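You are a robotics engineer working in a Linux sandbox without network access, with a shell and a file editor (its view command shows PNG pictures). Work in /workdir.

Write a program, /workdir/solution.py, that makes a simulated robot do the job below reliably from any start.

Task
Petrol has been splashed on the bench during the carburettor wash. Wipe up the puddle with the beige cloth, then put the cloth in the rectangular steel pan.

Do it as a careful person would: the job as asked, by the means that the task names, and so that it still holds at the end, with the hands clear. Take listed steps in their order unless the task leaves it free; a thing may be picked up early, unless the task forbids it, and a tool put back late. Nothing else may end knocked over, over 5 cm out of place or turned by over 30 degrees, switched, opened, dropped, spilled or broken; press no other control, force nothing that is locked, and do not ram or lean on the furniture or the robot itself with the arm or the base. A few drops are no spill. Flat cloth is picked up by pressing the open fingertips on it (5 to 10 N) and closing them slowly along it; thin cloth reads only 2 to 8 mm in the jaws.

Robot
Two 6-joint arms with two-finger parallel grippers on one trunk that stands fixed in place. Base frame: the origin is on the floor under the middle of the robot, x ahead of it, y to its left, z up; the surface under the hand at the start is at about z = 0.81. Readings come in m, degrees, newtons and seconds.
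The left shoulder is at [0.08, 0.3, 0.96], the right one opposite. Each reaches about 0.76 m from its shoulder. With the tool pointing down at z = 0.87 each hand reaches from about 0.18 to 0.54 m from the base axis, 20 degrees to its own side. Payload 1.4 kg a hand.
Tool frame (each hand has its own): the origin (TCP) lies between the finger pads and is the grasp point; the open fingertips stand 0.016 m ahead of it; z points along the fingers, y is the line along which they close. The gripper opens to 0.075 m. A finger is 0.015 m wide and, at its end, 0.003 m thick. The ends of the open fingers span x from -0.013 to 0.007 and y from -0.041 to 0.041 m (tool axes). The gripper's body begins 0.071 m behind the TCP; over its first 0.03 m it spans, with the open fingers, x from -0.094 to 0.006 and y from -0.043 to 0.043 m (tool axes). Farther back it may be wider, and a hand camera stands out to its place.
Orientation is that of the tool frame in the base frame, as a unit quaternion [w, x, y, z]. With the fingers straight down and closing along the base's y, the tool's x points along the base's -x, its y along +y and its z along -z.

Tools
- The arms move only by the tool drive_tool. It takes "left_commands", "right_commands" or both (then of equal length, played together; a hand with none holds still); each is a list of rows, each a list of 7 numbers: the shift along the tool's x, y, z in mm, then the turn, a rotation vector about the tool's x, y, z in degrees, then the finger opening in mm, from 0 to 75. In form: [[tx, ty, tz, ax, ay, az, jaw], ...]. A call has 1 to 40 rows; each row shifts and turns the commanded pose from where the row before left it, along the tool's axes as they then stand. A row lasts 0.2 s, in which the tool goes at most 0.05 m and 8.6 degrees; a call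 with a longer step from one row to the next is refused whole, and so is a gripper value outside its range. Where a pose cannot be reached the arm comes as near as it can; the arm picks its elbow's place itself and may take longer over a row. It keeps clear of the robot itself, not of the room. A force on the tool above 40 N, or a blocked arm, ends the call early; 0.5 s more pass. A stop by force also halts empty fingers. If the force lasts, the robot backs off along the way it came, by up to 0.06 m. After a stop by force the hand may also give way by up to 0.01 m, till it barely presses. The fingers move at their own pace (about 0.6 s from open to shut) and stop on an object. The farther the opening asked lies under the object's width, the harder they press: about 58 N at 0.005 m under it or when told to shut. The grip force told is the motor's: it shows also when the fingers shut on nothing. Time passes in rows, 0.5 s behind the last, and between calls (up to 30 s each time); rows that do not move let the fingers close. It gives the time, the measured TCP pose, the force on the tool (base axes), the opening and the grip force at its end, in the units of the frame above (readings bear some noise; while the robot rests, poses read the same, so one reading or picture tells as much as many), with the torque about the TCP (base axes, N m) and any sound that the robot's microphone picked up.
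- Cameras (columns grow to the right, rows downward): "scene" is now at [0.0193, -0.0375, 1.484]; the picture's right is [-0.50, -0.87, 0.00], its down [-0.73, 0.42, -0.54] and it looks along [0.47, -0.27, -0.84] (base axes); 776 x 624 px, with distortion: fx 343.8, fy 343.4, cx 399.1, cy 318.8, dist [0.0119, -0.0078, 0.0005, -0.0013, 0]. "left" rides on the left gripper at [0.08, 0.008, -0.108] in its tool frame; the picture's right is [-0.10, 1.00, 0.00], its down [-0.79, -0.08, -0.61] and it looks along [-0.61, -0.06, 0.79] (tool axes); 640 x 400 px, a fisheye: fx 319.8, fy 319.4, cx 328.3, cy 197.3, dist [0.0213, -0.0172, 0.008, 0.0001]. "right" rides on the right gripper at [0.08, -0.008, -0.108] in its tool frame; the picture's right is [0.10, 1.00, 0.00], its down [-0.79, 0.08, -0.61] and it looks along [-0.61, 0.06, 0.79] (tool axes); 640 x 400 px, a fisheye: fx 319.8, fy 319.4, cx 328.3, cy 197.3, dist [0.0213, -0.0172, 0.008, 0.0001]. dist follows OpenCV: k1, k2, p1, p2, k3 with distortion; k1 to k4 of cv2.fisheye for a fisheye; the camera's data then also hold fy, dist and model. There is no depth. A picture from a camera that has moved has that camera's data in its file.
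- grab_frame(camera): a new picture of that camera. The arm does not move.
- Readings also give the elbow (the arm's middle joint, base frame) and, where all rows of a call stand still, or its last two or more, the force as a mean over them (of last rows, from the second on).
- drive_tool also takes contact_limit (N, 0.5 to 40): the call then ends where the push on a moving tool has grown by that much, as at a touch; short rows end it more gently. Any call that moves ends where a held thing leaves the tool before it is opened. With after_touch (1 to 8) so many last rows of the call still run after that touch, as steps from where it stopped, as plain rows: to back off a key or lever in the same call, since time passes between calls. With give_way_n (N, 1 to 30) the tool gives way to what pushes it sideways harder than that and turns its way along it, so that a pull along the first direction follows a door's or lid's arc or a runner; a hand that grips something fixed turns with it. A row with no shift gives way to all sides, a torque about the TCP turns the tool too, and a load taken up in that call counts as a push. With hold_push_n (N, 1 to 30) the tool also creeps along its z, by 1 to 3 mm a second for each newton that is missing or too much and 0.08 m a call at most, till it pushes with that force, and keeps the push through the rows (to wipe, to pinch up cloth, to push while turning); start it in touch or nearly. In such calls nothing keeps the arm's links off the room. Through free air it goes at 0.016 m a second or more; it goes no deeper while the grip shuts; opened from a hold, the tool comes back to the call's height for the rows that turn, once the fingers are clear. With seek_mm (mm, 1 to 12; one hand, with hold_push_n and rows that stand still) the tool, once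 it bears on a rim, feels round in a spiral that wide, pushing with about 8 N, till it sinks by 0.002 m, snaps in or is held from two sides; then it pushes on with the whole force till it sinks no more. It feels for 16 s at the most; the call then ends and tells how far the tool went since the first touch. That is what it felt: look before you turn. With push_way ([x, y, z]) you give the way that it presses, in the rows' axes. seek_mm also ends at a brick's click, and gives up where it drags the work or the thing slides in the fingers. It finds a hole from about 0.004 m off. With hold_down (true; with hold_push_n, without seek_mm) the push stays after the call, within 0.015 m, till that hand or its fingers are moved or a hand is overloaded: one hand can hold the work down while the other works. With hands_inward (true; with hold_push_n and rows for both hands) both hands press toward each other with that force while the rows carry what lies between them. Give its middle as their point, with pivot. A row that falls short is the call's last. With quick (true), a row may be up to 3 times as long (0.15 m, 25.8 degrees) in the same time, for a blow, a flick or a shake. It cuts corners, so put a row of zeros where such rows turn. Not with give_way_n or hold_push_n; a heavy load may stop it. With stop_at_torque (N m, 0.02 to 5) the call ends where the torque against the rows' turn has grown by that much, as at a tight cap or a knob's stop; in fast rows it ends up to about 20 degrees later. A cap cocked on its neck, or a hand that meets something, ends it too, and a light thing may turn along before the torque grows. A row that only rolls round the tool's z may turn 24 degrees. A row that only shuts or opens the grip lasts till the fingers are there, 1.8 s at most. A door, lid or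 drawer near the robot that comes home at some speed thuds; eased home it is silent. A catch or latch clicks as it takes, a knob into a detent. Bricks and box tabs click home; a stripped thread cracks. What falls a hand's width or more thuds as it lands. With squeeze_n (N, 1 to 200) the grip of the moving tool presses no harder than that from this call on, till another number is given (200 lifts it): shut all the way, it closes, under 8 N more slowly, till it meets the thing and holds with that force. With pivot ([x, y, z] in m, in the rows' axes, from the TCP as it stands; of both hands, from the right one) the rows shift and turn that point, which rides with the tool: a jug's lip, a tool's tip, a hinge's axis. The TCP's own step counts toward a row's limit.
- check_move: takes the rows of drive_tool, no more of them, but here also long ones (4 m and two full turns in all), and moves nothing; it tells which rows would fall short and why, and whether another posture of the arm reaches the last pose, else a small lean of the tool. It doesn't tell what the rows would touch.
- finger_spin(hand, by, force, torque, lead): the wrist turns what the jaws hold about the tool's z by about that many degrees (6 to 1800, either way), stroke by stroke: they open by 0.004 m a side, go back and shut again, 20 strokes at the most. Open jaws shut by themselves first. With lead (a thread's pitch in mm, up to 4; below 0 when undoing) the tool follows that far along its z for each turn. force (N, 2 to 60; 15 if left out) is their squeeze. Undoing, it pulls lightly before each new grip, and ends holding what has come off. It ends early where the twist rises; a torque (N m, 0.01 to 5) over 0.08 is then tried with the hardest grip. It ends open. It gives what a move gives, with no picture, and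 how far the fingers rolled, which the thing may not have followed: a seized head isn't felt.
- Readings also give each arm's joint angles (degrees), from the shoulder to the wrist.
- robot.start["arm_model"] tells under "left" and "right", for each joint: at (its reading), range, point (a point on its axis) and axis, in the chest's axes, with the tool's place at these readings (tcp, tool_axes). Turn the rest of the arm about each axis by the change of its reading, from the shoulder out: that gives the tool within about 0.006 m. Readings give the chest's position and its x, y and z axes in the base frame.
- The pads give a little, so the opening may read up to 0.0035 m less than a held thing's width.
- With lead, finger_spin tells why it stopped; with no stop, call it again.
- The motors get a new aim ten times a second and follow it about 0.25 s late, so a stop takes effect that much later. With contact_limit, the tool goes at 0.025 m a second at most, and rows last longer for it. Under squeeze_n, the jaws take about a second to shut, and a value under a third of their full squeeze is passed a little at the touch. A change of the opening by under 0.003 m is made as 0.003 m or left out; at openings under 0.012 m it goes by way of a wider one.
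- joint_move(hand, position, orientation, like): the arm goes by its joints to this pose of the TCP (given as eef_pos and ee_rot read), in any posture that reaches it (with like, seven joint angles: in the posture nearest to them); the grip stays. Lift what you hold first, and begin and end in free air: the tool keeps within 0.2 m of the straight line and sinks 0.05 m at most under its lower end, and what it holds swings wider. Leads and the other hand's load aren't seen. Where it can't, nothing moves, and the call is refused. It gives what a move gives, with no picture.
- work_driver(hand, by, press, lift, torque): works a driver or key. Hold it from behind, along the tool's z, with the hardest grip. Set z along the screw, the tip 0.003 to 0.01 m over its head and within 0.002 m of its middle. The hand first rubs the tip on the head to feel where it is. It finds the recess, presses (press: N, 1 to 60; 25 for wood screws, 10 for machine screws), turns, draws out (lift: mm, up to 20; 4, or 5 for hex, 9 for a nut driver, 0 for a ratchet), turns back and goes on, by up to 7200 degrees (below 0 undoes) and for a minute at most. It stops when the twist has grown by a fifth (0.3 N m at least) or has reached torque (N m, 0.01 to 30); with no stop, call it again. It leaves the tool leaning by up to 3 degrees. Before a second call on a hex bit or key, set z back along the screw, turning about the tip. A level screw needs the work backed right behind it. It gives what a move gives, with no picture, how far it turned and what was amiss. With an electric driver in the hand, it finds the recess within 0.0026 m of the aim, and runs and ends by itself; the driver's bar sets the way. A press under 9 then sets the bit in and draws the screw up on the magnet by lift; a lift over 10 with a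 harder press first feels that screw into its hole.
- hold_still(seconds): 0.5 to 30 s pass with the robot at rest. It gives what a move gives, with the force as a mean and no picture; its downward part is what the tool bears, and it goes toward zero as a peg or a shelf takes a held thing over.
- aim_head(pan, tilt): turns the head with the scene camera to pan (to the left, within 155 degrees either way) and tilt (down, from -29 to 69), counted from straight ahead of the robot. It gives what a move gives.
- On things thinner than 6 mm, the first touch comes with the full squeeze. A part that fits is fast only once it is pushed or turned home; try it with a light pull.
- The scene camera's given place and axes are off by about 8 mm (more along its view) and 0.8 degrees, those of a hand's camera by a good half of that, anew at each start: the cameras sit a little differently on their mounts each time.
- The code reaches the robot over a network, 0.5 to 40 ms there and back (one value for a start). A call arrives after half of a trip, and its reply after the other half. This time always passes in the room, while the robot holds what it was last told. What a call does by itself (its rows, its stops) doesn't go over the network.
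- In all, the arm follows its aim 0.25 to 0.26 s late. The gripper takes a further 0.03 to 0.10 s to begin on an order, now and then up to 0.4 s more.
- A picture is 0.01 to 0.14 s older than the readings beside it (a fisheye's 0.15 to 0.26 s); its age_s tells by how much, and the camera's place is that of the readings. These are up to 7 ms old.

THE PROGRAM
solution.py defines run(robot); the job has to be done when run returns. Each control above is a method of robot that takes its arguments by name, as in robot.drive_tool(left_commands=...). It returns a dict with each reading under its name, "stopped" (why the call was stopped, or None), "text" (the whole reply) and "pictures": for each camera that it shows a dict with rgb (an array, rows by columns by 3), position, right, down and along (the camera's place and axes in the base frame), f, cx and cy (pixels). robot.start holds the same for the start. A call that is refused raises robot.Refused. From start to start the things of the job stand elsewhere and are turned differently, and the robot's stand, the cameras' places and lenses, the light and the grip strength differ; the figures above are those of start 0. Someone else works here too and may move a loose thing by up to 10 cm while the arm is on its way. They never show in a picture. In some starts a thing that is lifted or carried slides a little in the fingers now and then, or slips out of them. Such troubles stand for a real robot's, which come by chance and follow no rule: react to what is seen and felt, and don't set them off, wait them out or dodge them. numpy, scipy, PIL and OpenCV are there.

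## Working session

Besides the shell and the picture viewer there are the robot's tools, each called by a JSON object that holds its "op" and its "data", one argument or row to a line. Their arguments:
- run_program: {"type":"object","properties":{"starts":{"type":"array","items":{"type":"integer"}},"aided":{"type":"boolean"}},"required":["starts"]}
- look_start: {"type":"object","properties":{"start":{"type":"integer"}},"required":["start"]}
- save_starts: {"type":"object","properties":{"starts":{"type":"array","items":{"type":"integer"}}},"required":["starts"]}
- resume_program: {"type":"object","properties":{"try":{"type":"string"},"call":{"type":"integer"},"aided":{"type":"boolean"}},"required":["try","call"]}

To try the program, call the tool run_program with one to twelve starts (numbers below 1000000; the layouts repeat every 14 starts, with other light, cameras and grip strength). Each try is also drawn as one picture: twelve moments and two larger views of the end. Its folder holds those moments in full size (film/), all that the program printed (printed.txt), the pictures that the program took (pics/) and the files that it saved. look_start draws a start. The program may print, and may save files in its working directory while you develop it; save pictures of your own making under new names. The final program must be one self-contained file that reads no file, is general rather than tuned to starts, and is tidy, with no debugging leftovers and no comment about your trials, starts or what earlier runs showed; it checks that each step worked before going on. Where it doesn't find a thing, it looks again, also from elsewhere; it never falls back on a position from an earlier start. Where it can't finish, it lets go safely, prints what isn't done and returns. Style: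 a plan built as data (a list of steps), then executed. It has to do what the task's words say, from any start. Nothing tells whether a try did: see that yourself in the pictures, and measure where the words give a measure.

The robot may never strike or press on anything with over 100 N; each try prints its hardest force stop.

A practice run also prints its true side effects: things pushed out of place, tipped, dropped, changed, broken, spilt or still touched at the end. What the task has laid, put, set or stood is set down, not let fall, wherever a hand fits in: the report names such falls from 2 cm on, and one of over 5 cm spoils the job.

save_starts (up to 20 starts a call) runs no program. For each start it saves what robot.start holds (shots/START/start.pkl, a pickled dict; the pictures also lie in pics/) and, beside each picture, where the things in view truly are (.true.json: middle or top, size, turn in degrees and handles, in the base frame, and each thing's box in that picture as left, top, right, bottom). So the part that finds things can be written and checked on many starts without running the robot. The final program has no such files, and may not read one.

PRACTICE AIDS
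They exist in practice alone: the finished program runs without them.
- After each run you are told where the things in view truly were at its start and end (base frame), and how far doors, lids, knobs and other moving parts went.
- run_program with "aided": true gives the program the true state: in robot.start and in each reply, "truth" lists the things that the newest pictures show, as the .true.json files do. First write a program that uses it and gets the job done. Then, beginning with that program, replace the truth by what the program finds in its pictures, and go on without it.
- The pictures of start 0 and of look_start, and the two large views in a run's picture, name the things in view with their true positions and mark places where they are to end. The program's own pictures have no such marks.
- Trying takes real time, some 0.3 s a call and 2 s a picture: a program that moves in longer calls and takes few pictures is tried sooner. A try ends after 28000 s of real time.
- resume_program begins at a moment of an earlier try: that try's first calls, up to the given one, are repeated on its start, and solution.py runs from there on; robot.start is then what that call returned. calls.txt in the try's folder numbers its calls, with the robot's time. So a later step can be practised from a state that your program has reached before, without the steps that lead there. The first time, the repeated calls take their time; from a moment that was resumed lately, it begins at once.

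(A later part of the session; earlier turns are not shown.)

```bash
cd /workdir && cat p_vis.py && cat p_dev.py && cat p_exp.py
```

```text
# ---------------------------------------------------------------- seeing

Cloth = namedtuple("Cloth", "mask middle area")
Pan = namedtuple("Pan", "middle yaw score view")


def disc(radius):
    size = 2 * int(round(radius / CELL)) + 1
    return cv2.getStructuringElement(cv2.MORPH_ELLIPSE, (size, size))


def morph(mask, operation, radius):
    return cv2.morphologyEx(mask.astype(np.uint8), operation, disc(radius)) > 0


def area_of(mask):
    return float(mask.sum()) * CELL ** 2


def largest_patch(mask):
    labels, count = ndimage.label(mask)
    if count == 0:
        return mask
    return labels == 1 + np.argmax(np.bincount(labels.ravel())[1:])


def tool_pose(readings, hand):
    w, x, y, z = readings[hand + "_ee_rot"]
    return np.array(readings[hand + "_eef_pos"]), Rotation.from_quat([x, y, z, w]).as_matrix()


def arm_spheres(readings):
    """Spheres (middle, radius) that enclose both arms."""
    spheres = []
    for hand, root in ARM_ROOT.items():
        tcp, axes = tool_pose(readings, hand)
        shoulder, elbow = np.append(root, SHOULDER_Z), np.array(readings[hand + "_elbow"])
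        wrist, palm = tcp + axes @ WRIST_IN_TOOL, tcp + axes @ [-0.044, 0.0, -0.1]
        links = [(shoulder, elbow, 0.045, 0.065), (elbow, wrist, 0.065, 0.045), (wrist, palm, 0.065, 0.065),
                 (palm, tcp, 0.07, 0.045), (palm, tcp + axes @ CAMERA_IN_TOOL, 0.03, 0.03)]
        for a, b, thick_a, thick_b in links:
            spheres += [(a + t * (b - a), thick_a + t * (thick_b - thick_a)) for t in np.linspace(0, 1, 7)]
    return spheres


class View:
    """A head-camera picture laid out on a level plane, with its colours taken relative to the bench."""

    def __init__(self, camera, spheres, height):
        rays = np.dstack([MAP_X, MAP_Y, np.full_like(MAP_X, height)]) - camera["position"]
        self.eye = np.array(camera["position"])
        self.rgb, self.seen = self.sample(camera, rays)
        rays /= np.linalg.norm(rays, axis=-1, keepdims=True)
        for middle, radius in spheres:
            offset = middle - self.eye
            self.seen &= rays @ offset < np.sqrt(max(offset @ offset - radius ** 2, 0.0))
        self.shade = np.log(self.rgb.mean(axis=-1) + 8.0)
        red, green, blue = cv2.split(cv2.GaussianBlur(self.rgb, (0, 0), 0.004 / CELL) + 4.0)
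        light = np.log((red + green + blue) / 3)
        yellow = np.log((red + green) / 2 / blue)
        redness = np.log(red / green)
        bench = self.seen & (MAP_X > 0.24) & (np.abs(MAP_Y + 0.15) < 0.4)
        if bench.any():
            low, high = np.percentile(light[bench], [15, 65])
            bench &= (light >= low) & (light <= high)
            light, yellow, redness = (m - np.median(m[bench]) for m in (light, yellow, redness))
        self.light = light
        self.gaudy = morph((yellow > 0.3) | (redness > 0.15), cv2.MORPH_DILATE, 0.006)
        self.tinted = (yellow > np.where(light > 0.5, 0.03, 0.05)) & (np.abs(redness) < 0.08) & ~self.gaudy

    @staticmethod
    def sample(camera, rays):
        """The picture's colour along each ray, and whether the ray lies in the picture."""
        depth = np.maximum(rays @ camera["along"], 1e-3)
        a, b = rays @ camera["right"] / depth, rays @ camera["down"] / depth
        k1, k2, p1, p2, k3 = camera["dist"]
        r2 = np.minimum(a * a + b * b, 4.0)
        stretch = 1 + r2 * (k1 + r2 * (k2 + r2 * k3))
        u = camera["cx"] + camera["f"] * (a * stretch + 2 * p1 * a * b + p2 * (r2 + 2 * a * a))
        v = camera["cy"] + camera["fy"] * (b * stretch + p1 * (r2 + 2 * b * b) + 2 * p2 * a * b)
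        rows, columns = camera["rgb"].shape[:2]
        inside = (r2 < 4.0) & (u > 2) & (u < columns - 3) & (v > 2) & (v < rows - 3)
        rgb = cv2.remap(np.asarray(camera["rgb"], np.float32), u.astype(np.float32), v.astype(np.float32),
                        cv2.INTER_CUBIC, borderMode=cv2.BORDER_REPLICATE)
        return np.clip(rgb, 0, 255), inside


def cloth_cells(view):
    """Beige is yellower and lighter than the bench."""
    beige = morph(view.tinted & (view.light > 0.1) & view.seen, cv2.MORPH_OPEN, 0.004)
    return ndimage.binary_fill_holes(morph(beige, cv2.MORPH_CLOSE, 0.01))


def find_cloth(view):
    mask = largest_patch(cloth_cells(view))
    if area_of(mask) < 0.004:
        return None
    return Cloth(mask, MAP_XY[mask].mean(axis=0), area_of(mask))


def bare_cells(view, clearance):
    """The cells in view that lie clear of the cloth and of brightly coloured things."""
    return view.seen & ~morph(cloth_cells(view), cv2.MORPH_DILATE, clearance) & ~morph(view.gaudy, cv2.MORPH_DILATE, 0.01)


def find_petrol(view, region, least_area):
    """The wet cells in a region of bare bench, yellower and darker than those round them, or None."""
    dry = (bare_cells(view, 0.01) & ~view.tinted).astype(np.float32)
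    blur = 0.04 / CELL
    around = ndimage.gaussian_filter(view.light * dry, blur) / (ndimage.gaussian_filter(dry, blur) + 1e-6)
    wet = view.tinted & (view.light < around - 0.12) & region
    wet = morph(morph(wet, cv2.MORPH_CLOSE, 0.004), cv2.MORPH_OPEN, 0.004)
    patch = largest_patch(wet)
    if area_of(patch) < least_area:
        return None
    return wet & morph(patch, cv2.MORPH_DILATE, 0.05)


def pan_outline(pan, margin=0.0):
    """The cells within the pan's rim, grown by one margin or by one each for its length and width."""
    c, s = np.cos(np.radians(pan.yaw)), np.sin(np.radians(pan.yaw))
    offset = (MAP_XY - pan.middle) @ np.array([[c, -s], [s, c]])
    return np.all(np.abs(offset) < np.array([PAN_LENGTH, PAN_WIDTH]) / 2 + margin, axis=-1)


def overhang(cloth, pan):
    """The area of cloth that shows outside the pan; the far rim, which may hide some, counts as outside."""
    toward_eye = pan.view.eye[:2] - pan.middle
    nearer = pan._replace(middle=pan.middle + 0.01 * toward_eye / np.linalg.norm(toward_eye))
    return area_of(cloth.mask & ~pan_outline(nearer, 0.004))


def fit_pan(view, usable, around, spread, yaw):
    """The best place within `spread` of `around` for a pan turned by `yaw`.

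    The rim shows as four thin bright lines. Inside them, shifted toward the camera, the floor
    shows as a rectangle that is lighter than the walls. The camera's mounting error can make
    either side look a little longer or shorter.
    """
    c, s = np.cos(np.radians(yaw)), np.sin(np.radians(yaw))
    axes = np.array([[c, s], [-s, c]])
    radius = int((spread + PAN_LENGTH / 2 + 0.02) / CELL)
    warp = np.column_stack([axes.T, (around - MAP_XY[0, 0]) / CELL - radius * axes.sum(axis=0)])[::-1]
    image, known = (cv2.warpAffine(m, warp, (2 * radius + 1,) * 2, flags=cv2.INTER_LINEAR | cv2.WARP_INVERSE_MAP).T
                    for m in (view.shade, usable))
    steps = np.arange(-int(spread / CELL), int(spread / CELL) + 1)
    eye = axes @ (view.eye[:2] - around) / CELL
    shrink = (view.eye[2] - RIM_Z) / (view.eye[2] - BENCH_Z - 0.005)

    def lines(axis, stretch=1.0):
        """For each place along an axis, the rows of the two rim lines and of the two floor edges."""
        half = stretch * (PAN_LENGTH, PAN_WIDTH)[axis] / 2
        rim = [steps + side * (half - 0.003) / CELL for side in (-1, 1)]
        floor = [eye[axis] + (steps + side * (half - 0.016) / CELL - eye[axis]) * shrink for side in (-1, 1)]
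        return np.rint(radius + np.array([*rim, *np.clip(floor, *rim)])).astype(int)

    def means(evidence, hidden, start, end):
        """Mean evidence on each row between the two ends, leaving out the round corners."""
        evidence = cv2.dilate(np.where(hidden, 0.2, evidence).astype(np.float32), np.ones((3, 1), np.uint8))
        total = np.cumsum(evidence, axis=1)
        return (total[:, end - 6] - total[:, start + 6]) / np.maximum(end - start - 12, 1).astype(np.float32)

    score = 0.0
    for axis in (0, 1):
        smooth = cv2.GaussianBlur(np.ascontiguousarray(image.T if axis else image), (0, 0), sigmaX=3.0, sigmaY=0.7)
        hidden, ends = (known.T if axis else known) < 0.99, lines(1 - axis)
        up, down = np.roll(smooth, 2, axis=0), np.roll(smooth, -2, axis=0)
        ridge = means(np.tanh((smooth - (up + down) / 2) / 0.04), hidden, *ends[:2])
        rise = means(np.tanh((down - np.roll(up, 1, axis=0)) / 0.15), hidden, *ends[2:])
        fall = means(np.tanh((up - np.roll(down, -1, axis=0)) / 0.15), hidden, *ends[2:])
        fit = np.max([sum(evidence[rows] for evidence, rows in zip((ridge, ridge, rise, fall), lines(axis, stretch)))
                      for stretch in np.linspace(0.94, 1.06, 5)], axis=0) / 8
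        score = score + (fit.T if axis else fit)
    best = np.unravel_index(np.argmax(score), score.shape)
    return Pan(around + CELL * steps[list(best)] @ axes, float(yaw), float(score[best]), view)


def find_pan(view, around, spread):
    """The best fit of the pan in a view laid out at rim height."""
    usable = (view.seen & ~morph(cloth_cells(view), cv2.MORPH_DILATE, 0.006)).astype(np.float32)
    rough = max((fit_pan(view, usable, around, spread, yaw) for yaw in range(0, 180, 3)),
                key=lambda pan: pan.score)
    return max((fit_pan(view, usable, rough.middle, 0.01, rough.yaw + turn) for turn in range(-2, 3)),
               key=lambda pan: pan.score)



def has_moved(pan, view):
    """Whether the pan's edges, where no arm or cloth hides them, differ from when it was found."""
    hidden = np.any([v.tinted | v.gaudy | ~v.seen for v in (pan.view, view)], axis=0)
    shown = pan_outline(pan, 0.01) & ~morph(hidden, cv2.MORPH_DILATE, 0.012)
    if area_of(shown) < 0.002:
        return False
    edges = [cv2.GaussianBlur(v.shade, (0, 0), 1.0) - cv2.GaussianBlur(v.shade, (0, 0), 3.0) for v in (pan.view, view)]
    return np.corrcoef([np.tanh(edge[shown] / 0.03) for edge in edges])[0, 1] < 0.55


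# ---- development logging
import pickle as _pk, time as _tm
_run = run
class _Log:
    def __init__(s, robot):
        s.r = robot; s.start = robot.start; s.Refused = robot.Refused; s.last = dict(robot.start); s.pics = []; s.f = open('log.txt', 'w'); s.n = 0
    def note(s, *a): print(*a, file=s.f, flush=True)
    def drive_tool(s, **k):
        import inspect
        who = '<'.join(f.function for f in inspect.stack()[2:5])
        t = _tm.time(); o = s.r.drive_tool(**k); s.last.update(o); s.n += 1
        h = 'left' if 'left_commands' in k else 'right'
        opt = {a: b for a, b in k.items() if 'commands' not in a and a != 'push_way'}
        A = inspect.stack()[1].frame.f_locals.get('self'); dev = ''
        if A is not None:
            pp, ax = tool_pose(o, h); dev = f"dp={((pp-A.aim)*1000).round().astype(int).tolist()} da={np.degrees(Rotation.from_matrix(A.aim_axes.T@ax).as_rotvec()).round().astype(int).tolist()}"
        s.note(f"{s.n} {dev} t={o['time']} {who} {h[0]} n={len(k[h+'_commands'])} {opt or ''} p={o[h+'_eef_pos']} F={o[h+'_force']} w={o[h+'_gripper_width']} q={o[h+'_joint angles']} {(o['stopped'] or '')[:70]} ({_tm.time()-t:.0f}s)")
        extra = [l for l in o['text'].split('\n') if not l.startswith(('left_', 'right_', 'time', 'chest', 'head', 'stopped in row', 'left joints', 'right joints'))]
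        if extra: s.note('    ', extra)
        return o
    def aim_head(s, **k):
        o = s.r.aim_head(**k); s.last.update(o); s.n += 1; s.note(s.n, 'head', k); return o
    def grab_frame(s, **k):
        import inspect
        who = '<'.join(f.function for f in inspect.stack()[2:4])
        o = s.r.grab_frame(**k); s.n += 1; s.note(s.n, 'picture', len(s.pics), who)
        s.pics.append({**s.last, **o, 'who': who}); _pk.dump(s.pics, open('pics.pkl', 'wb')); return o
def run(robot):
    global find_pan
    L = _Log(robot); _fp = find_pan
    def find_pan(*a):
        p = _fp(*a); L.note('     pan', p.middle.round(3), p.yaw, round(p.score, 2)); return p
    global has_moved
    _ls = has_moved
    def has_moved(*a):
        r = _ls(*a); L.note('     moved', r); return r
    _run(L)


# ---- development: rehearse recoveries
_EXP = {119: 'hidden', 95: 'rim', 16: 'rim', 74: 'rim_end', 147: 'drop_puddle', 84: 'miss', 0: 'rim', 125: 'drop_beside'}
def _which(job):
    if not hasattr(job, 'exp'):
        job.exp = min(_EXP.items(), key=lambda kv: abs((kv[0] - job.pan.yaw + 90) % 180 - 90))[1]; print('EXP', job.exp)
    return job.exp
def _drop(job):
    job.arm.set_jaw([40, 40, 40, 40, 0, 0, 0]); print('dropped, width', job.arm.opening); job.exp = None
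_need = Job.need_cloth
def _need_cloth(job):
    import inspect
    who = inspect.stack()[1].function; e = _which(job); job.k = getattr(job, 'k', 0) + 1
    if (e, job.k) in (('drop_lookout', 1), ('drop_wipe', 2)) or (e == 'drop_hover' and who == 'hover_over_pan'): _drop(job)
    if e == 'drop_beside' and who == 'hover_over_pan':
        job.arm.move(job.pan.middle + [0.02, 0.17], job.carry_height()); _drop(job)
    if e == 'drop_puddle' and job.k == 2:
        job.arm.rise(0.95); job.arm.move(MAP_XY[job.puddle].mean(0), 1.0); _drop(job)
    _need(job)
Job.need_cloth = _need_cloth
_down = Job.set_cloth_down
def _set_down(job):
    if job.exp in ('rim', 'rim_end'):
        c, s = np.cos(np.radians(job.pan.yaw)), np.sin(np.radians(job.pan.yaw))
        off = np.array([0.06, 0.0]) if job.exp == 'rim' else np.array([0.0, 0.065])
        job.arm.move(job.pan.middle, job.carry_height()); job.arm.move(job.pan.middle + off * 1.4, job.carry_height())
        job.arm.move(job.pan.middle + off * 1.4, RIM_Z + 0.1, step=0.02); job.arm.move(job.pan.middle + off * 0.6, RIM_Z + 0.06, step=0.02); job.exp = None
    _down(job)
Job.set_cloth_down = _set_down
_wp = wiping_path; _first = [True]; _J = []
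_init = Job.__init__
def _i(job, robot): _init(job, robot); _J.append(job)
Job.__init__ = _i
def wiping_path(wet):
    p = _wp(wet)
    if _which(_J[0]) == 'partial':
        _J[0].exp = None; return [p[0] - [0.04, 0.03], p[0] + [-0.03, 0.06]]
    return p
_hover = Job.hover_over_pan
def _h(job):
    if job.exp == 'panshift':
        job.exp = None; v = job.pan.view
        for a in ('shade', 'seen', 'tinted', 'gaudy'): setattr(v, a, np.roll(getattr(v, a), (20, 35), (0, 1)))
        job.pan = job.pan._replace(middle=job.pan.middle + [0.04, 0.07])
    _hover(job)
Job.hover_over_pan = _h

_fpud = Job.find_puddle
def _find(job):
    _fpud(job)
    if _which(job) == 'hidden':
        job.exp = None; print('forgot the puddle', area_of(job.puddle)); job.puddle = job.wet = None
    else: print('puddle', area_of(job.puddle))
PLAN[:] = [s._replace(action=_find) if s.action is _fpud else s for s in PLAN]
_pd = Job.press_down
def _press(job, *a):
    if job.exp == 'miss': job.exp = None; job.arm.push = lambda f: {}; job.undo = True; return
    if getattr(job, 'undo', False): job.undo = False; del job.arm.push
    _pd(job, *a)
Job.press_down = _press
```

```bash
cd /workdir && ls runs | tail -30 && cut -c1-260 runs/008_start36/log.txt
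```

```text
006_start7
006_start8
007_start0
007_start2
007_start3
007_start4
008_start32
008_start33
008_start34
008_start35
008_start36
008_start38
008_start39
008_start41
009_start0
009_start1
009_start10
009_start11
009_start13
009_start2
009_start5
009_start8
010_start1
010_start10
010_start11
010_start13
010_start14
010_start2
010_start5
010_start8
1 dp=[-2, 1, -5] da=[0, 1, 0] t=1.2 rise<park_left_arm<run l n=3  p=[0.3955, 0.3015, 0.9406] F=[0.3, -0.2, -2.4] w=0.075 q=[-0.4, 24.9, 0.0, 83.3, 72.6, 89.7, -0.2]  (1s)
2 dp=[0, 0, -5] da=[0, 1, 0] t=2.1 follow<move<rise l n=2  p=[0.3952, 0.3017, 0.9852] F=[-1.0, -0.8, -2.6] w=0.075 q=[-0.4, 25.0, 0.0, 73.0, 82.8, 89.7, -0.2]  (1s)
3 dp=[3, 0, 0] da=[0, 0, 0] t=4.1 follow<move<park_left_arm l n=7  p=[0.2271, 0.4143, 0.9999] F=[2.8, -0.6, 1.0] w=0.075 q=[-34.3, -5.6, 0.0, 105.4, 80.0, 90.2, 0.5]  (2s)
4 dp=[-2, 1, -5] da=[0, 1, 0] t=5.2 rise<search<find_puddle r n=3  p=[0.3957, -0.2964, 0.9401] F=[0.2, -0.4, -2.0] w=0.075 q=[0.3, 24.9, 0.0, 83.3, 72.5, 89.4, -0.3]  (1s)
5 dp=[0, -1, -4] da=[0, 1, 0] t=6.8 follow<move<rise r n=5  p=[0.3954, -0.297, 1.0758] F=[-3.4, 0.0, -4.0] w=0.075 q=[0.5, 12.0, 0.0, 68.4, 82.4, 89.9, -0.4]  (2s)
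6 dp=[-2, -1, 0] da=[0, 0, 0] t=9.8 follow<move<search r n=12  p=[0.1669, -0.57, 1.0798] F=[1.9, -3.6, 0.8] w=0.075 q=[-68.2, 2.5, 0.0, 78.2, 82.6, 90.2, -0.2]  (3s)
7 head {'pan': -25.0, 'tilt': 60.0}
8 picture 0 search<find_puddle
     pan [ 0.364 -0.491] 84.0 0.96
9 dp=[-2, -1, 0] da=[0, 0, 0] t=13.3 follow<move<search r n=1  p=[0.1667, -0.5701, 1.0798] F=[0.3, -1.3, -0.2] w=0.075 q=[-68.3, 2.5, 0.0, 78.3, 82.6, 90.2, -0.2]  (2s)
10 picture 1 search<pick_up_cloth
     pan [ 0.364 -0.491] 84.0 0.96
11 dp=[1, -3, -5] da=[0, 1, 0] t=18.2 follow<move<pick_up_cloth r n=18  p=[0.469, -0.1285, 1.0751] F=[-7.5, -3.2, -6.7] w=0.075 q=[22.6, 29.7, 0.0, 45.8, 77.4, 89.4, -0.6]  (4s)
12 dp=[4, -1, 7] da=[0, -1, 0] t=20.3 follow<move<pick_up_cloth r n=8  p=[0.4722, -0.1274, 0.8674] F=[-3.6, -1.2, 1.6] w=0.075 q=[22.8, 54.5, 0.0, 50.5, 74.2, 89.9, -0.6]  (2s)
13 picture 2 pick_up_cloth<run
14 dp=[3, -2, 55] da=[0, 0, 0] t=21.4 touch_down<press_down<pick_up_cloth r n=9 {'contact_limit': 5.0} p=[0.4706, -0.1279, 0.8652] F=[3.1, 1.1, -0.7] w=0.075 q=[22.8, 54.5, 0.0, 50.8, 74.2, 90.0, -0.5] stopped in row 2 (right hand): the force on the tool chang
15 dp=[0, 0, -6] da=[0, 0, 0] t=22.7 set_jaw<press_down<pick_up_cloth r n=4 {'hold_push_n': 7.0} p=[0.4703, -0.1278, 0.859] F=[0.5, 0.1, 0.8] w=0.075 q=[22.8, 54.5, 0.0, 52.3, 72.8, 90.1, -0.5]  (1s)
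16 dp=[1, 0, -16] da=[0, -1, 0] t=24.1 set_jaw<press_down<pick_up_cloth r n=4 {'hold_push_n': 7.0} p=[0.4714, -0.1279, 0.849] F=[0.5, 1.2, 2.0] w=0.075 q=[22.8, 54.9, 0.0, 53.9, 70.5, 90.0, -0.5]  (1s)
17 dp=[1, 0, -29] da=[0, -1, 0] t=25.4 set_jaw<press_down<pick_up_cloth r n=4 {'hold_push_n': 7.0} p=[0.4717, -0.1275, 0.8365] F=[-1.3, -1.1, 1.6] w=0.075 q=[22.8, 55.5, 0.0, 55.6, 68.3, 90.0, -0.5]  (3s)
18 dp=[0, 0, -7] da=[0, -1, 0] t=27.0 set_jaw<press_down<pick_up_cloth r n=4 {'hold_push_n': 7.0} p=[0.4717, -0.1277, 0.8294] F=[-2.7, -2.0, 4.5] w=0.075 q=[22.8, 55.7, 0.0, 56.9, 66.8, 90.0, -0.5]  (15s)
19 dp=[1, 1, -8] da=[0, -2, 0] t=35.5 set_jaw<pick_up_cloth<run r n=10 {'hold_push_n': 7.0} p=[0.4727, -0.1268, 0.8285] F=[1.7, 0.5, 10.3] w=0.0064 q=[22.8, 55.1, 0.0, 58.1, 65.3, 89.8, -0.6]  (98s)
20 dp=[-3, -1, -29] da=[0, 0, 0] t=36.6 rise<pick_up_cloth<run r n=3  p=[0.4693, -0.1282, 0.8599] F=[-7.9, -3.1, -1.3] w=0.0062 q=[22.8, 55.4, 0.0, 50.7, 74.2, 89.8, -0.6]  (14s)
21 dp=[0, -1, -5] da=[0, 1, 0] t=38.8 follow<move<rise r n=8  p=[0.4693, -0.1294, 1.0749] F=[-0.4, 0.1, -2.7] w=0.0062 q=[22.6, 30.2, 0.0, 45.0, 78.0, 90.0, -0.2]  (20s)
22 dp=[-1, 0, -3] da=[1, 0, -1] t=42.4 follow<move<wipe r n=15  p=[0.387, -0.2117, 1.153] F=[2.6, 1.2, 1.9] w=0.0059 q=[4.8, -8.5, 0.0, 82.4, 69.8, 83.9, 81.2]  (34s)
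23 dp=[-4, 0, 1] da=[0, 0, 0] t=45.3 follow<move<wipe r n=12  p=[0.4322, -0.0331, 0.8709] F=[-1.9, -1.8, 2.4] w=0.0059 q=[28.6, 19.7, 0.0, 120.0, 2.6, 85.7, 84.6]  (26s)
24 dp=[13, 8, 36] da=[-5, 0, 0] t=48.2 touch_down<press_down<wipe r n=11 {'contact_limit': 5.0} p=[0.4487, -0.0245, 0.8465] F=[0.9, -1.1, -0.2] w=0.0059 q=[28.4, 25.7, 0.0, 121.7, -9.7, 85.3, 84.6] stopped in row 11 (right hand): the force on the tool changed 
25 dp=[3, 1, -3] da=[-5, 0, 0] t=49.5 set_jaw<press_down<wipe r n=4 {'hold_push_n': 5.0} p=[0.4513, -0.0231, 0.8435] F=[-0.5, 0.6, 4.3] w=0.0059 q=[28.4, 26.6, 0.0, 121.8, -11.4, 85.3, 84.6]  (17s)
26 dp=[29, 6, -9] da=[-12, -3, 0] t=56.9 follow<wipe<run r n=34 {'hold_push_n': 5.0} p=[0.5288, 0.1969, 0.835] F=[-4.9, -8.6, 5.7] w=0.0059 q=[42.7, 65.5, 0.0, 56.5, 7.9, 88.9, 86.5]  (114s)
27 dp=[-21, -8, -54] da=[-6, -2, 0] t=58.0 rise<wipe<run r n=3  p=[0.5083, 0.1892, 0.841] F=[5.0, 2.6, -0.8] w=0.0059 q=[43.3, 62.7, 0.0, 56.3, 17.1, 88.4, 86.5]  (16s)
28 dp=[-15, -5, -12] da=[-3, -1, 0] t=59.1 follow<move<rise r n=3  p=[0.4936, 0.1841, 0.8979] F=[7.5, 7.7, -1.2] w=0.0059 q=[43.8, 53.3, 0.0, 62.1, 18.9, 88.3, 86.9]  (12s)
29 dp=[-8, 0, -7] da=[-3, -1, 0] t=61.9 follow<move<wipe r n=11  p=[0.3344, -0.0174, 1.0731] F=[1.9, 2.9, 0.6] w=0.0059 q=[37.7, -6.5, 0.0, 102.6, 43.5, 86.0, 84.0]  (23s)
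30 dp=[-12, -5, -14] da=[-2, 1, 0] t=64.0 follow<move<search r n=8  p=[0.3767, -0.2175, 1.1423] F=[0.1, 1.0, -1.7] w=0.0059 q=[3.8, -5.3, 0.0, 78.6, 77.4, 83.8, 80.7]  (17s)
31 picture 3 search<check_bench
32 dp=[-5, 0, -5] da=[-2, 2, 1] t=66.8 follow<move<hover_over_pan r n=10  p=[0.3593, -0.4908, 1.1517] F=[-3.6, 4.0, -8.5] w=0.0059 q=[-41.8, 4.7, 0.0, 64.8, 79.5, 82.7, 56.8]  (25s)
33 picture 4 hover_over_pan<put_cloth_in_pan
     pan [ 0.364 -0.491] 83.0 0.75
34 dp=[9, 4, 2] da=[-3, 2, 0] t=70.2 follow<move<put_cloth_in_pan r n=12  p=[0.3731, -0.4877, 0.9319] F=[0.3, -0.9, 0.7] w=0.0059 q=[-38.7, 16.9, 0.0, 96.6, 56.9, 85.9, 57.4]  (29s)
35 picture 5 put_cloth_in_pan<run
     same True
36 dp=[18, 2, 12] da=[-5, 1, 0] t=74.4 touch_down<set_cloth_down<put_cloth_in_pan r n=16 {'contact_limit': 8.0} p=[0.3817, -0.4893, 0.8527] F=[-2.1, -0.4, 7.2] w=0.0059 q=[-38.1, 22.6, 0.0, 107.9, 38.2, 85.8, 58.2]  (43s)
37 dp=[6, -1, 0] da=[-6, 1, 0] t=75.7 set_jaw<set_cloth_down<put_cloth_in_pan r n=2  p=[0.3877, -0.4907, 0.853] F=[0.6, -0.2, 5.8] w=0.0447 q=[-37.9, 22.8, 0.0, 107.9, 36.9, 85.3, 58.6]  (21s)
38 dp=[-15, 9, -21] da=[-2, 3, 1] t=76.9 rise<set_cloth_down<put_cloth_in_pan r n=3  p=[0.3725, -0.4818, 0.8922] F=[0.0, 0.2, -3.5] w=0.0451 q=[-38.1, 19.3, 0.0, 102.7, 49.7, 85.7, 58.6]  (17s)
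39 dp=[-9, -13, 2] da=[-1, 2, 1] t=78.8 follow<move<rise r n=7  p=[0.3632, -0.4945, 1.0819] F=[-1.8, 1.7, -3.4] w=0.0451 q=[-40.8, 13.1, 0.0, 67.7, 82.3, 84.6, 54.7]  (11s)
40 dp=[-6, -11, -5] da=[-3, 1, 1] t=81.6 follow<move<search r n=11  p=[0.1622, -0.5794, 1.075] F=[0.9, -3.9, 2.5] w=0.0451 q=[-71.8, 4.2, 0.0, 77.6, 82.2, 85.8, -2.8]  (2s)
41 picture 6 search<check_pan
     pan [ 0.364 -0.491] 84.0 0.8
```

```bash
cd /workdir && cut -c1-280 runs/010_start11/log.txt; cat runs/010_start11/printed.txt
```

```text
1 dp=[-2, 1, -5] da=[0, 1, 0] t=1.2 rise<park_left_arm<run l n=3  p=[0.3046, 0.3009, 0.9398] F=[-2.0, -0.6, -2.3] w=0.0749 q=[-0.4, 4.8, 0.0, 108.9, 66.7, 89.6, -0.3]  (2s)
2 dp=[0, 0, -5] da=[0, 0, 0] t=2.1 follow<move<rise l n=2  p=[0.3042, 0.3011, 0.9854] F=[-2.5, 0.4, -3.4] w=0.0749 q=[-0.4, 4.0, 0.0, 99.4, 77.2, 89.7, -0.4]  (1s)
3 dp=[2, 2, 0] da=[0, 0, 1] t=3.9 follow<move<park_left_arm l n=6  p=[0.2258, 0.4172, 0.9995] F=[2.0, 0.0, 1.1] w=0.0749 q=[-34.9, -5.6, 0.0, 105.4, 79.9, 90.3, -0.5]  (2s)
4 dp=[0, -1, -6] da=[0, 1, 0] t=5.0 rise<search<find_puddle r n=3  p=[0.3976, -0.2972, 0.9374] F=[0.1, 0.4, -2.0] w=0.0749 q=[0.3, 25.2, 0.0, 83.4, 71.9, 89.5, -0.3]  (1s)
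5 dp=[0, 0, -4] da=[0, 1, 0] t=7.1 follow<move<rise r n=5  p=[0.3974, -0.2969, 1.0758] F=[5.3, 0.1, 2.5] w=0.0749 q=[0.4, 12.6, 0.0, 67.5, 82.8, 89.7, -0.2]  (3s)
6 dp=[0, -2, -2] da=[0, 1, -1] t=10.0 follow<move<search r n=12  p=[0.1689, -0.5706, 1.0779] F=[2.4, -3.5, 2.8] w=0.0749 q=[-68.0, 2.8, 0.0, 78.3, 82.4, 90.0, -0.7]  (3s)
7 head {'pan': -25.0, 'tilt': 60.0}
8 picture 0 search<find_puddle
     pan [ 0.377 -0.514] 16.0 0.99
9 dp=[0, -2, -2] da=[0, 1, -1] t=13.2 follow<move<search r n=1  p=[0.1686, -0.5707, 1.0779] F=[1.9, -3.0, 3.4] w=0.0749 q=[-68.0, 2.8, 0.0, 78.3, 82.4, 90.0, -0.5]  (2s)
10 picture 1 search<pick_up_cloth
     moved False
11 dp=[1, -1, 3] da=[0, -1, 1] t=17.3 follow<move<pick_up_cloth r n=17  p=[0.4527, -0.1791, 1.0833] F=[3.4, 0.2, 1.9] w=0.0749 q=[17.0, 25.4, 0.0, 49.3, 81.3, 89.9, 0.6]  (3s)
12 dp=[1, 0, 5] da=[0, -1, 0] t=19.4 follow<move<pick_up_cloth r n=8  p=[0.4535, -0.178, 0.8652] F=[3.6, 1.4, 1.2] w=0.0749 q=[17.1, 44.4, 0.0, 69.1, 65.8, 89.7, 0.1]  (2s)
13 picture 2 pick_up_cloth<run
14 dp=[3, 1, 22] da=[0, -1, 0] t=22.0 touch_down<press_down<_press r n=9 {'contact_limit': 5.0} p=[0.4551, -0.1771, 0.8319] F=[1.8, 0.5, 1.3] w=0.0749 q=[17.1, 46.3, 0.0, 73.4, 59.3, 89.7, 0.1] stopped in row 9 (right hand): the force on the tool changed by as muc (12s)
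15 dp=[1, 0, -3] da=[0, -1, 0] t=23.4 set_jaw<press_down<_press r n=4 {'hold_push_n': 7.0} p=[0.4565, -0.1773, 0.8292] F=[7.0, 2.5, 5.7] w=0.0749 q=[17.1, 46.5, 0.0, 73.8, 58.4, 89.7, 0.1]  (17s)
16 dp=[1, -1, -5] da=[0, -1, 0] t=32.4 set_jaw<pick_up_cloth<run r n=10 {'hold_push_n': 7.0} p=[0.4559, -0.1781, 0.8272] F=[2.9, 0.6, 10.2] w=0.008 q=[17.2, 46.4, 0.0, 74.3, 57.9, 90.4, 0.3]  (133s)
17 dp=[-4, -1, -33] da=[0, 0, 0] t=33.5 rise<pick_up_cloth<run r n=3  p=[0.4518, -0.1793, 0.8537] F=[5.7, 0.5, -2.8] w=0.0072 q=[17.2, 45.6, 0.0, 69.9, 64.9, 90.4, 0.2]  (19s)
18 dp=[14, 3, 5] da=[0, -2, 1] t=35.6 follow<move<rise r n=8  p=[0.4662, -0.1766, 1.0849] F=[6.2, 1.2, 1.9] w=0.0072 q=[16.8, 27.7, 0.0, 45.7, 81.0, 89.9, 0.2]  (29s)
19 dp=[0, -2, 5] da=[0, 0, 0] t=36.8 follow<move<rise r n=3  p=[0.4658, -0.1781, 1.156] F=[-4.9, -1.0, -6.2] w=0.0072 q=[16.7, 21.9, 0.0, 40.7, 78.8, 90.1, 0.3]  (14s)
20 dp=[-2, 1, 5] da=[0, 0, -1] t=40.4 follow<move<wipe r n=15  p=[0.3861, -0.2115, 1.1566] F=[3.6, 1.5, 4.8] w=0.0042 q=[5.4, 1.0, 0.0, 67.5, 84.1, 85.2, 80.6]  (53s)
21 dp=[9, 1, 19] da=[-2, 0, 1] t=43.1 follow<move<wipe r n=11  p=[0.4188, -0.0858, 0.8886] F=[-1.0, -1.2, 2.5] w=0.0042 q=[23.5, 14.4, 0.0, 116.0, 22.7, 86.7, 84.4]  (43s)
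22 dp=[11, 5, 64] da=[-5, 0, 2] t=45.2 touch_down<press_down<_press r n=15 {'contact_limit': 5.0} p=[0.4294, -0.0804, 0.8741] F=[0.4, -0.3, 0.8] w=0.0042 q=[23.5, 16.7, 0.0, 118.4, 15.0, 86.5, 85.2] stopped in row 7 (right hand): the force on the tool changed by as muc (45s)
23 dp=[2, 0, -3] da=[-5, 0, 2] t=46.5 set_jaw<press_down<_press r n=4 {'hold_push_n': 5.0} p=[0.4309, -0.0801, 0.8711] F=[-1.0, 0.0, 3.9] w=0.0042 q=[23.5, 17.1, 0.0, 118.8, 13.8, 86.5, 85.2]  (27s)
24 dp=[23, 5, -15] da=[-10, -2, 2] t=54.5 follow<wipe<run r n=37 {'hold_push_n': 5.0} p=[0.5085, 0.1444, 0.856] F=[0.5, -1.4, 5.4] w=0.0042 q=[40.4, 57.0, 0.0, 59.4, 26.7, 88.8, 87.4]  (223s)
25 dp=[-21, -8, -53] da=[-4, -1, 2] t=55.6 rise<wipe<run r n=3  p=[0.4879, 0.136, 0.8632] F=[-0.2, -0.7, -3.8] w=0.0042 q=[41.0, 55.9, 0.0, 56.6, 36.6, 88.6, 87.4]  (26s)
26 dp=[-2, -2, 5] da=[-4, -1, 1] t=56.6 follow<move<rise r n=2  p=[0.4858, 0.1336, 0.9152] F=[1.4, 0.5, -1.3] w=0.0042 q=[41.1, 50.1, 0.0, 56.9, 39.2, 88.9, 87.4]  (16s)
27 dp=[-14, -1, -5] da=[-4, -1, 1] t=59.1 follow<move<wipe r n=10  p=[0.3285, -0.0178, 1.0746] F=[2.2, 3.3, 2.7] w=0.0042 q=[39.4, 1.5, 0.0, 88.3, 60.8, 88.8, 86.1]  (35s)
28 dp=[-27, -8, -15] da=[-3, 1, 1] t=61.5 follow<move<search r n=8  p=[0.3612, -0.2203, 1.1368] F=[1.9, 0.2, 2.6] w=0.0042 q=[3.4, -9.9, 0.0, 84.4, 75.6, 83.5, 80.7]  (32s)
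29 dp=[-2, -3, 3] da=[-3, 1, 1] t=62.5 follow<move<search r n=2  p=[0.3863, -0.2147, 1.1543] F=[-2.7, -0.4, -6.3] w=0.0042 q=[4.2, -3.3, 0.0, 74.4, 78.1, 83.9, 81.6]  (15s)
30 picture 3 search<check_bench
31 dp=[-6, 2, -10] da=[-2, -2, 4] t=68.0 follow<move<hover_over_pan r n=24  p=[0.3707, -0.5121, 1.141] F=[3.0, -0.9, 2.2] w=0.0046 q=[-30.3, 9.7, 0.0, 60.0, 77.9, 88.9, -42.6]  (70s)
32 dp=[-1, 0, 3] da=[-1, -3, 4] t=68.8 follow<move<hover_over_pan r n=1  p=[0.3757, -0.5139, 1.1547] F=[-5.1, 3.4, -8.6] w=0.0046 q=[-30.1, 12.5, 0.0, 53.1, 81.1, 89.0, -42.6]  (11s)
33 picture 4 hover_over_pan<_h
     moved False
34 dp=[12, 1, 1] da=[0, -3, 2] t=71.8 follow<move<put_cloth_in_pan r n=12  p=[0.3891, -0.5126, 0.9314] F=[4.5, -3.4, 1.6] w=0.0042 q=[-29.2, 24.8, 0.0, 84.7, 60.8, 88.2, -43.3]  (38s)
35 picture 5 put_cloth_in_pan<run
     moved False
36 dp=[0, 0, -7] da=[-3, -2, 3] t=74.1 follow<move<_set_down r n=8  p=[0.3767, -0.5132, 1.1446] F=[0.9, 0.1, -2.3] w=0.0042 q=[-30.0, 13.4, 0.0, 53.6, 81.8, 88.6, -43.4]  (29s)
37 dp=[-5, -2, 2] da=[-2, -2, 4] t=75.2 follow<move<_set_down r n=3  p=[0.4562, -0.5161, 1.1538] F=[4.4, -3.1, 4.7] w=0.0042 q=[-24.9, 22.6, 0.0, 43.3, 74.1, 89.7, -43.2]  (14s)
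38 dp=[31, -13, 13] da=[4, -8, 2] t=77.8 follow<move<_set_down r n=10  p=[0.4918, -0.5262, 0.9828] F=[-7.8, 3.9, -7.4] w=0.0042 q=[-24.7, 45.3, 0.0, 40.6, 77.4, 88.1, -44.1]  (37s)
39 dp=[11, -3, -6] da=[2, -2, 0] t=78.7 follow<move<_set_down r n=2  p=[0.472, -0.5166, 0.9639] F=[4.2, -2.9, -1.6] w=0.0042 q=[-23.8, 44.7, 0.0, 45.9, 79.0, 90.2, -45.8]  (11s)
40 dp=[-20, 14, 5] da=[-4, 4, -2] t=80.1 follow<move<_set_down r n=4  p=[0.3932, -0.4995, 0.9351] F=[5.9, -2.1, 1.7] w=0.0042 q=[-26.0, 31.0, 0.0, 75.0, 71.8, 90.5, -46.3]  (22s)
41 dp=[-13, 6, 9] da=[-4, 4, -1] t=84.4 touch_down<set_cloth_down<_set_down r n=17 {'contact_limit': 8.0} p=[0.3799, -0.4934, 0.85] F=[0.9, -0.2, 3.7] w=0.0042 q=[-26.1, 31.5, 0.0, 94.2, 51.7, 90.5, -46.2]  (79s)
42 dp=[-16, 7, 7] da=[-5, 4, -1] t=85.5 set_jaw<set_cloth_down<_set_down r n=2  p=[0.3777, -0.4922, 0.8485] F=[-2.1, 0.0, 2.6] w=0.0445 q=[-26.1, 31.7, 0.0, 94.2, 52.2, 90.4, -46.0]  (22s)
43 dp=[2, -2, -15] da=[-6, 5, -1] t=86.7 rise<set_cloth_down<_set_down r n=3  p=[0.3796, -0.4938, 0.8939] F=[0.0, 1.7, -4.0] w=0.0445 q=[-26.2, 31.0, 0.0, 84.7, 64.2, 90.4, -46.0]  (19s)
44 dp=[36, -17, -84] da=[-8, 6, -1] t=88.0 follow<move<rise r n=6  p=[0.4154, -0.5112, 0.9957] F=[-8.1, 4.0, -5.6] w=0.0445 q=[-26.2, 33.1, 0.0, 57.7, 81.4, 90.2, -46.0]  (7s)
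     ['right hand out of reach, approached as far as the arm can: row 4 (row 4: joint 4 at its end (1 is at the shoulder); short by 0.019 m and 0.0 degrees)']
45 dp=[29, -14, -69] da=[-7, 5, -1] t=89.0 follow<move<rise r n=4  p=[0.4082, -0.5074, 1.0108] F=[1.6, -0.6, -2.6] w=0.0445 q=[-26.2, 30.1, 0.0, 58.8, 82.0, 90.3, -45.7]  (1s)
     ['right hand out of reach, approached as far as the arm can: row 2 (row 2: joint 4 at its end (1 is at the shoulder); short by 0.025 m and 2.0 degrees)']
46 dp=[13, -7, -26] da=[-3, 2, 0] t=89.9 follow<move<rise r n=3  p=[0.3926, -0.5011, 1.054] F=[3.2, -2.3, 0.4] w=0.0445 q=[-26.0, 22.8, 0.0, 60.0, 82.9, 91.2, -45.1]  (1s)
     ['right hand out of reach, approached as far as the arm can: row 2 (row 2: joint 4 at its end (1 is at the shoulder); short by 0.01 m and 1.0 degrees)']
47 dp=[103, 11, -11] da=[-3, 2, -44] t=92.5 follow<move<search r n=18  p=[0.2719, -0.5577, 1.0693] F=[-2.5, 2.5, -5.3] w=0.0445 q=[-46.3, 13.3, 0.0, 68.5, 84.3, 92.8, -22.5]  (3s)
     ['right hand out of reach, approached as far as the arm can: row 10 (row 10: joint 4 at its end (1 is at the shoulder); short by 0.013 m and 5.0 degrees)']
48 dp=[-8, 1, 5] da=[1, 1, 0] t=94.4 follow<move<search r n=7  p=[0.1603, -0.5675, 1.0853] F=[2.5, -3.5, 2.8] w=0.0445 q=[-68.9, 2.9, 0.0, 76.3, 85.0, 90.7, -1.0]  (2s)
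49 picture 6 search<check_pan
     moved False
50 dp=[-9, 2, 5] da=[1, 1, 0] t=95.3 follow<move<search r n=1  p=[0.1601, -0.5673, 1.0853] F=[2.5, -2.5, 1.9] w=0.0445 q=[-68.9, 2.9, 0.0, 76.3, 85.0, 90.7, -1.0]  (1s)
51 picture 7 search<pick_up_cloth
     moved False
52 dp=[-3, 0, 3] da=[0, 0, 0] t=98.1 follow<move<pick_up_cloth r n=10  p=[0.4352, -0.5104, 1.083] F=[-7.8, 4.3, -8.4] w=0.0749 q=[-33.9, 27.6, 0.0, 47.3, 81.4, 87.9, 40.9]  (3s)
53 dp=[-18, 13, -7] da=[2, 3, 1] t=99.8 follow<move<pick_up_cloth r n=6  p=[0.4196, -0.4969, 0.9135] F=[8.2, -5.6, 1.6] w=0.0749 q=[-33.3, 35.0, 0.0, 73.6, 66.9, 88.7, 41.3]  (2s)
54 dp=[0, 1, 6] da=[1, 2, 1] t=100.6 follow<move<pick_up_cloth r n=1  p=[0.4384, -0.5088, 0.9257] F=[-9.7, 6.2, -3.0] w=0.0749 q=[-33.2, 39.3, 0.0, 63.8, 71.1, 88.7, 41.4]  (1s)
55 picture 8 pick_up_cloth<run
56 dp=[0, 1, 115] da=[1, 2, 1] t=101.9 touch_down<press_down<_press r n=20 {'contact_limit': 5.0} p=[0.4379, -0.5087, 0.9252] F=[-8.7, 5.7, -2.8] w=0.0749 q=[-33.3, 39.5, 0.0, 63.6, 71.3, 88.7, 41.3] stopped in row 3 (right hand): the force on the tool changed by as muc (1s)
57 dp=[1, 0, -7] da=[1, 2, 1] t=103.2 set_jaw<press_down<_press r n=4 {'hold_push_n': 7.0} p=[0.4386, -0.5091, 0.9181] F=[-0.1, -0.7, 1.5] w=0.0749 q=[-33.2, 39.7, 0.0, 64.9, 69.8, 88.8, 41.4]  (1s)
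58 dp=[0, 0, -21] da=[1, 2, 1] t=104.6 set_jaw<press_down<_press r n=4 {'hold_push_n': 7.0} p=[0.4383, -0.5089, 0.9043] F=[0.6, -0.4, 1.8] w=0.0749 q=[-33.2, 39.9, 0.0, 67.7, 67.0, 88.8, 41.3]  (8s)
59 dp=[0, 1, -13] da=[1, 2, 1] t=105.9 set_jaw<press_down<_press r n=4 {'hold_push_n': 7.0} p=[0.4379, -0.5083, 0.8917] F=[0.9, -0.7, 1.8] w=0.0749 q=[-33.2, 40.0, 0.0, 70.3, 64.2, 88.8, 41.4]  (13s)
60 dp=[-1, 1, -23] da=[1, 2, 1] t=107.3 set_jaw<press_down<_press r n=4 {'hold_push_n': 7.0} p=[0.4376, -0.5081, 0.8809] F=[-0.1, -0.3, 0.8] w=0.0749 q=[-33.2, 40.2, 0.0, 72.5, 61.7, 88.8, 41.3]  (17s)
61 dp=[3, 3, -35] da=[0, 2, 1] t=116.2 set_jaw<pick_up_cloth<run r n=10 {'hold_push_n': 7.0} p=[0.4404, -0.5055, 0.8459] F=[1.1, -1.2, 8.6] w=0.0076 q=[-33.1, 41.3, 0.0, 78.9, 53.1, 87.8, 41.4]  (181s)
62 dp=[-4, 0, -27] da=[1, 3, 1] t=117.4 rise<pick_up_cloth<run r n=3  p=[0.4366, -0.505, 0.8792] F=[-6.6, 3.7, -1.2] w=0.0072 q=[-33.1, 40.5, 0.0, 72.4, 62.4, 88.3, 41.5]  (23s)
63 dp=[31, -22, -94] da=[6, 7, 0] t=118.7 follow<move<rise r n=7  p=[0.4672, -0.5268, 0.9862] F=[-12.7, 8.4, -11.1] w=0.0072 q=[-33.1, 42.5, 0.0, 44.6, 79.1, 88.6, 40.9]  (15s)
     ['right hand out of reach, approached as far as the arm can: row 4 (row 4: joint 4 at its end (1 is at the shoulder); short by 0.009 m and 0.0 degrees)']
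64 dp=[33, -23, -89] da=[6, 6, 0] t=119.5 follow<move<rise r n=4  p=[0.4691, -0.5282, 0.9908] F=[-2.5, 2.4, -7.2] w=0.0072 q=[-33.2, 42.5, 0.0, 43.6, 79.3, 88.6, 40.9]  (12s)
     ['right hand out of reach, approached as far as the arm can: row 1 (row 1: joint 4 at its end (1 is at the shoulder); short by 0.017 m and 1.0 degrees)']
65 dp=[28, -20, -81] da=[5, 6, 0] t=120.2 follow<move<rise r n=4  p=[0.4648, -0.5254, 0.9994] F=[4.6, -2.6, -1.9] w=0.0072 q=[-33.2, 41.0, 0.0, 44.3, 79.8, 88.6, 40.9]  (12s)
     ['right hand out of reach, approached as far as the arm can: row 1 (row 1: joint 4 at its end (1 is at the shoulder); short by 0.013 m and 0.0 degrees)']
66 dp=[-2, 0, -241] da=[33, 33, 0] t=121.1 follow<move<rise r n=9  p=[0.4633, -0.5252, 1.0188] F=[-8.8, 5.7, -9.2] w=0.0072 q=[-33.2, 38.6, 0.0, 43.9, 79.8, 88.8, 41.1]  (12s)
     ['right hand out of reach, approached as far as the arm can: row 1 (row 1: joint 4 at its end (1 is at the shoulder); short by 0.011 m and 1.0 degrees)']
67 dp=[19, -13, -53] da=[9, 8, -1] t=122.8 follow<move<rise r n=9  p=[0.4836, -0.5382, 1.2066] F=[-4.4, 2.7, -8.7] w=0.0072 q=[-33.8, 31.9, 0.0, 20.8, 75.6, 87.0, 41.2]  (22s)
     ['right hand out of reach, approached as far as the arm can: row 6 (row 6: joint 4 at its end (1 is at the shoulder); short by 0.011 m and 1.0 degrees)']
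68 dp=[-20, 14, -51] da=[12, 12, 1] t=124.0 follow<move<rise r n=3  p=[0.4446, -0.5114, 1.2086] F=[2.7, -2.5, 3.2] w=0.0072 q=[-34.3, 22.1, 0.0, 32.7, 78.2, 85.8, 42.3]  (11s)
69 dp=[-7, 3, 14] da=[-2, -2, 0] t=124.9 follow<move<rise r n=2  p=[0.4381, -0.5085, 1.2736] F=[5.2, -2.3, 7.0] w=0.0072 q=[-34.9, 9.9, 0.0, 45.4, 61.4, 84.6, 42.5]  (10s)
70 dp=[-2, 0, 7] da=[2, -2, 1] t=128.7 follow<move<hover_over_pan r n=16  p=[0.3744, -0.5137, 1.267] F=[-1.2, -0.7, -5.7] w=0.0068 q=[-27.0, 4.3, 0.0, 47.6, 71.0, 95.7, -44.9]  (44s)
71 picture 9 hover_over_pan<_h
     moved False
72 dp=[16, -6, 13] da=[3, -3, 0] t=132.8 follow<move<put_cloth_in_pan r n=17  p=[0.3932, -0.5199, 0.9429] F=[6.3, -3.0, 2.5] w=0.0065 q=[-28.7, 24.3, 0.0, 83.2, 60.9, 90.6, -44.7]  (54s)
73 picture 10 put_cloth_in_pan<run
     moved False
74 dp=[9, -5, 20] da=[4, -4, 0] t=137.4 touch_down<set_cloth_down<_set_down r n=19 {'contact_limit': 8.0} p=[0.4024, -0.5254, 0.8606] F=[-0.5, 0.8, 7.1] w=0.0065 q=[-28.8, 28.5, 0.0, 96.4, 41.3, 90.6, -44.8]  (72s)
75 dp=[-1, 1, -4] da=[3, -4, 0] t=138.6 set_jaw<set_cloth_down<_set_down r n=2  p=[0.4015, -0.5242, 0.8564] F=[-2.4, 1.3, 4.1] w=0.0448 q=[-28.8, 29.1, 0.0, 96.4, 41.3, 90.3, -44.8]  (23s)
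76 dp=[-9, 5, -19] da=[2, -2, 0] t=139.7 rise<set_cloth_down<_set_down r n=3  p=[0.3925, -0.5196, 0.8974] F=[1.3, -0.4, -2.5] w=0.0452 q=[-28.8, 26.2, 0.0, 90.8, 52.0, 90.3, -44.8]  (15s)
77 dp=[-11, 5, 1] da=[2, -2, 0] t=141.7 follow<move<rise r n=7  p=[0.382, -0.5149, 1.081] F=[3.7, -1.5, 2.5] w=0.0452 q=[-28.7, 15.3, 0.0, 65.3, 76.7, 91.0, -45.2]  (9s)
78 dp=[-9, 2, -7] da=[-2, -3, 0] t=145.8 follow<move<search r n=18  p=[0.1601, -0.5671, 1.0732] F=[3.1, -3.6, 4.1] w=0.0452 q=[-71.0, -1.9, 0.0, 84.7, 77.8, 86.8, -2.3]  (4s)
79 picture 11 search<check_pan
     moved False
EXP rim
puddle 0.008308
put the cloth in the pan: 35 square cm of the cloth lie outside the pan
pick up the cloth: the hand fell short of its place
put the cloth in the pan: the hand fell short of its place
Done: the puddle is wiped up and the cloth lies in the pan.
```

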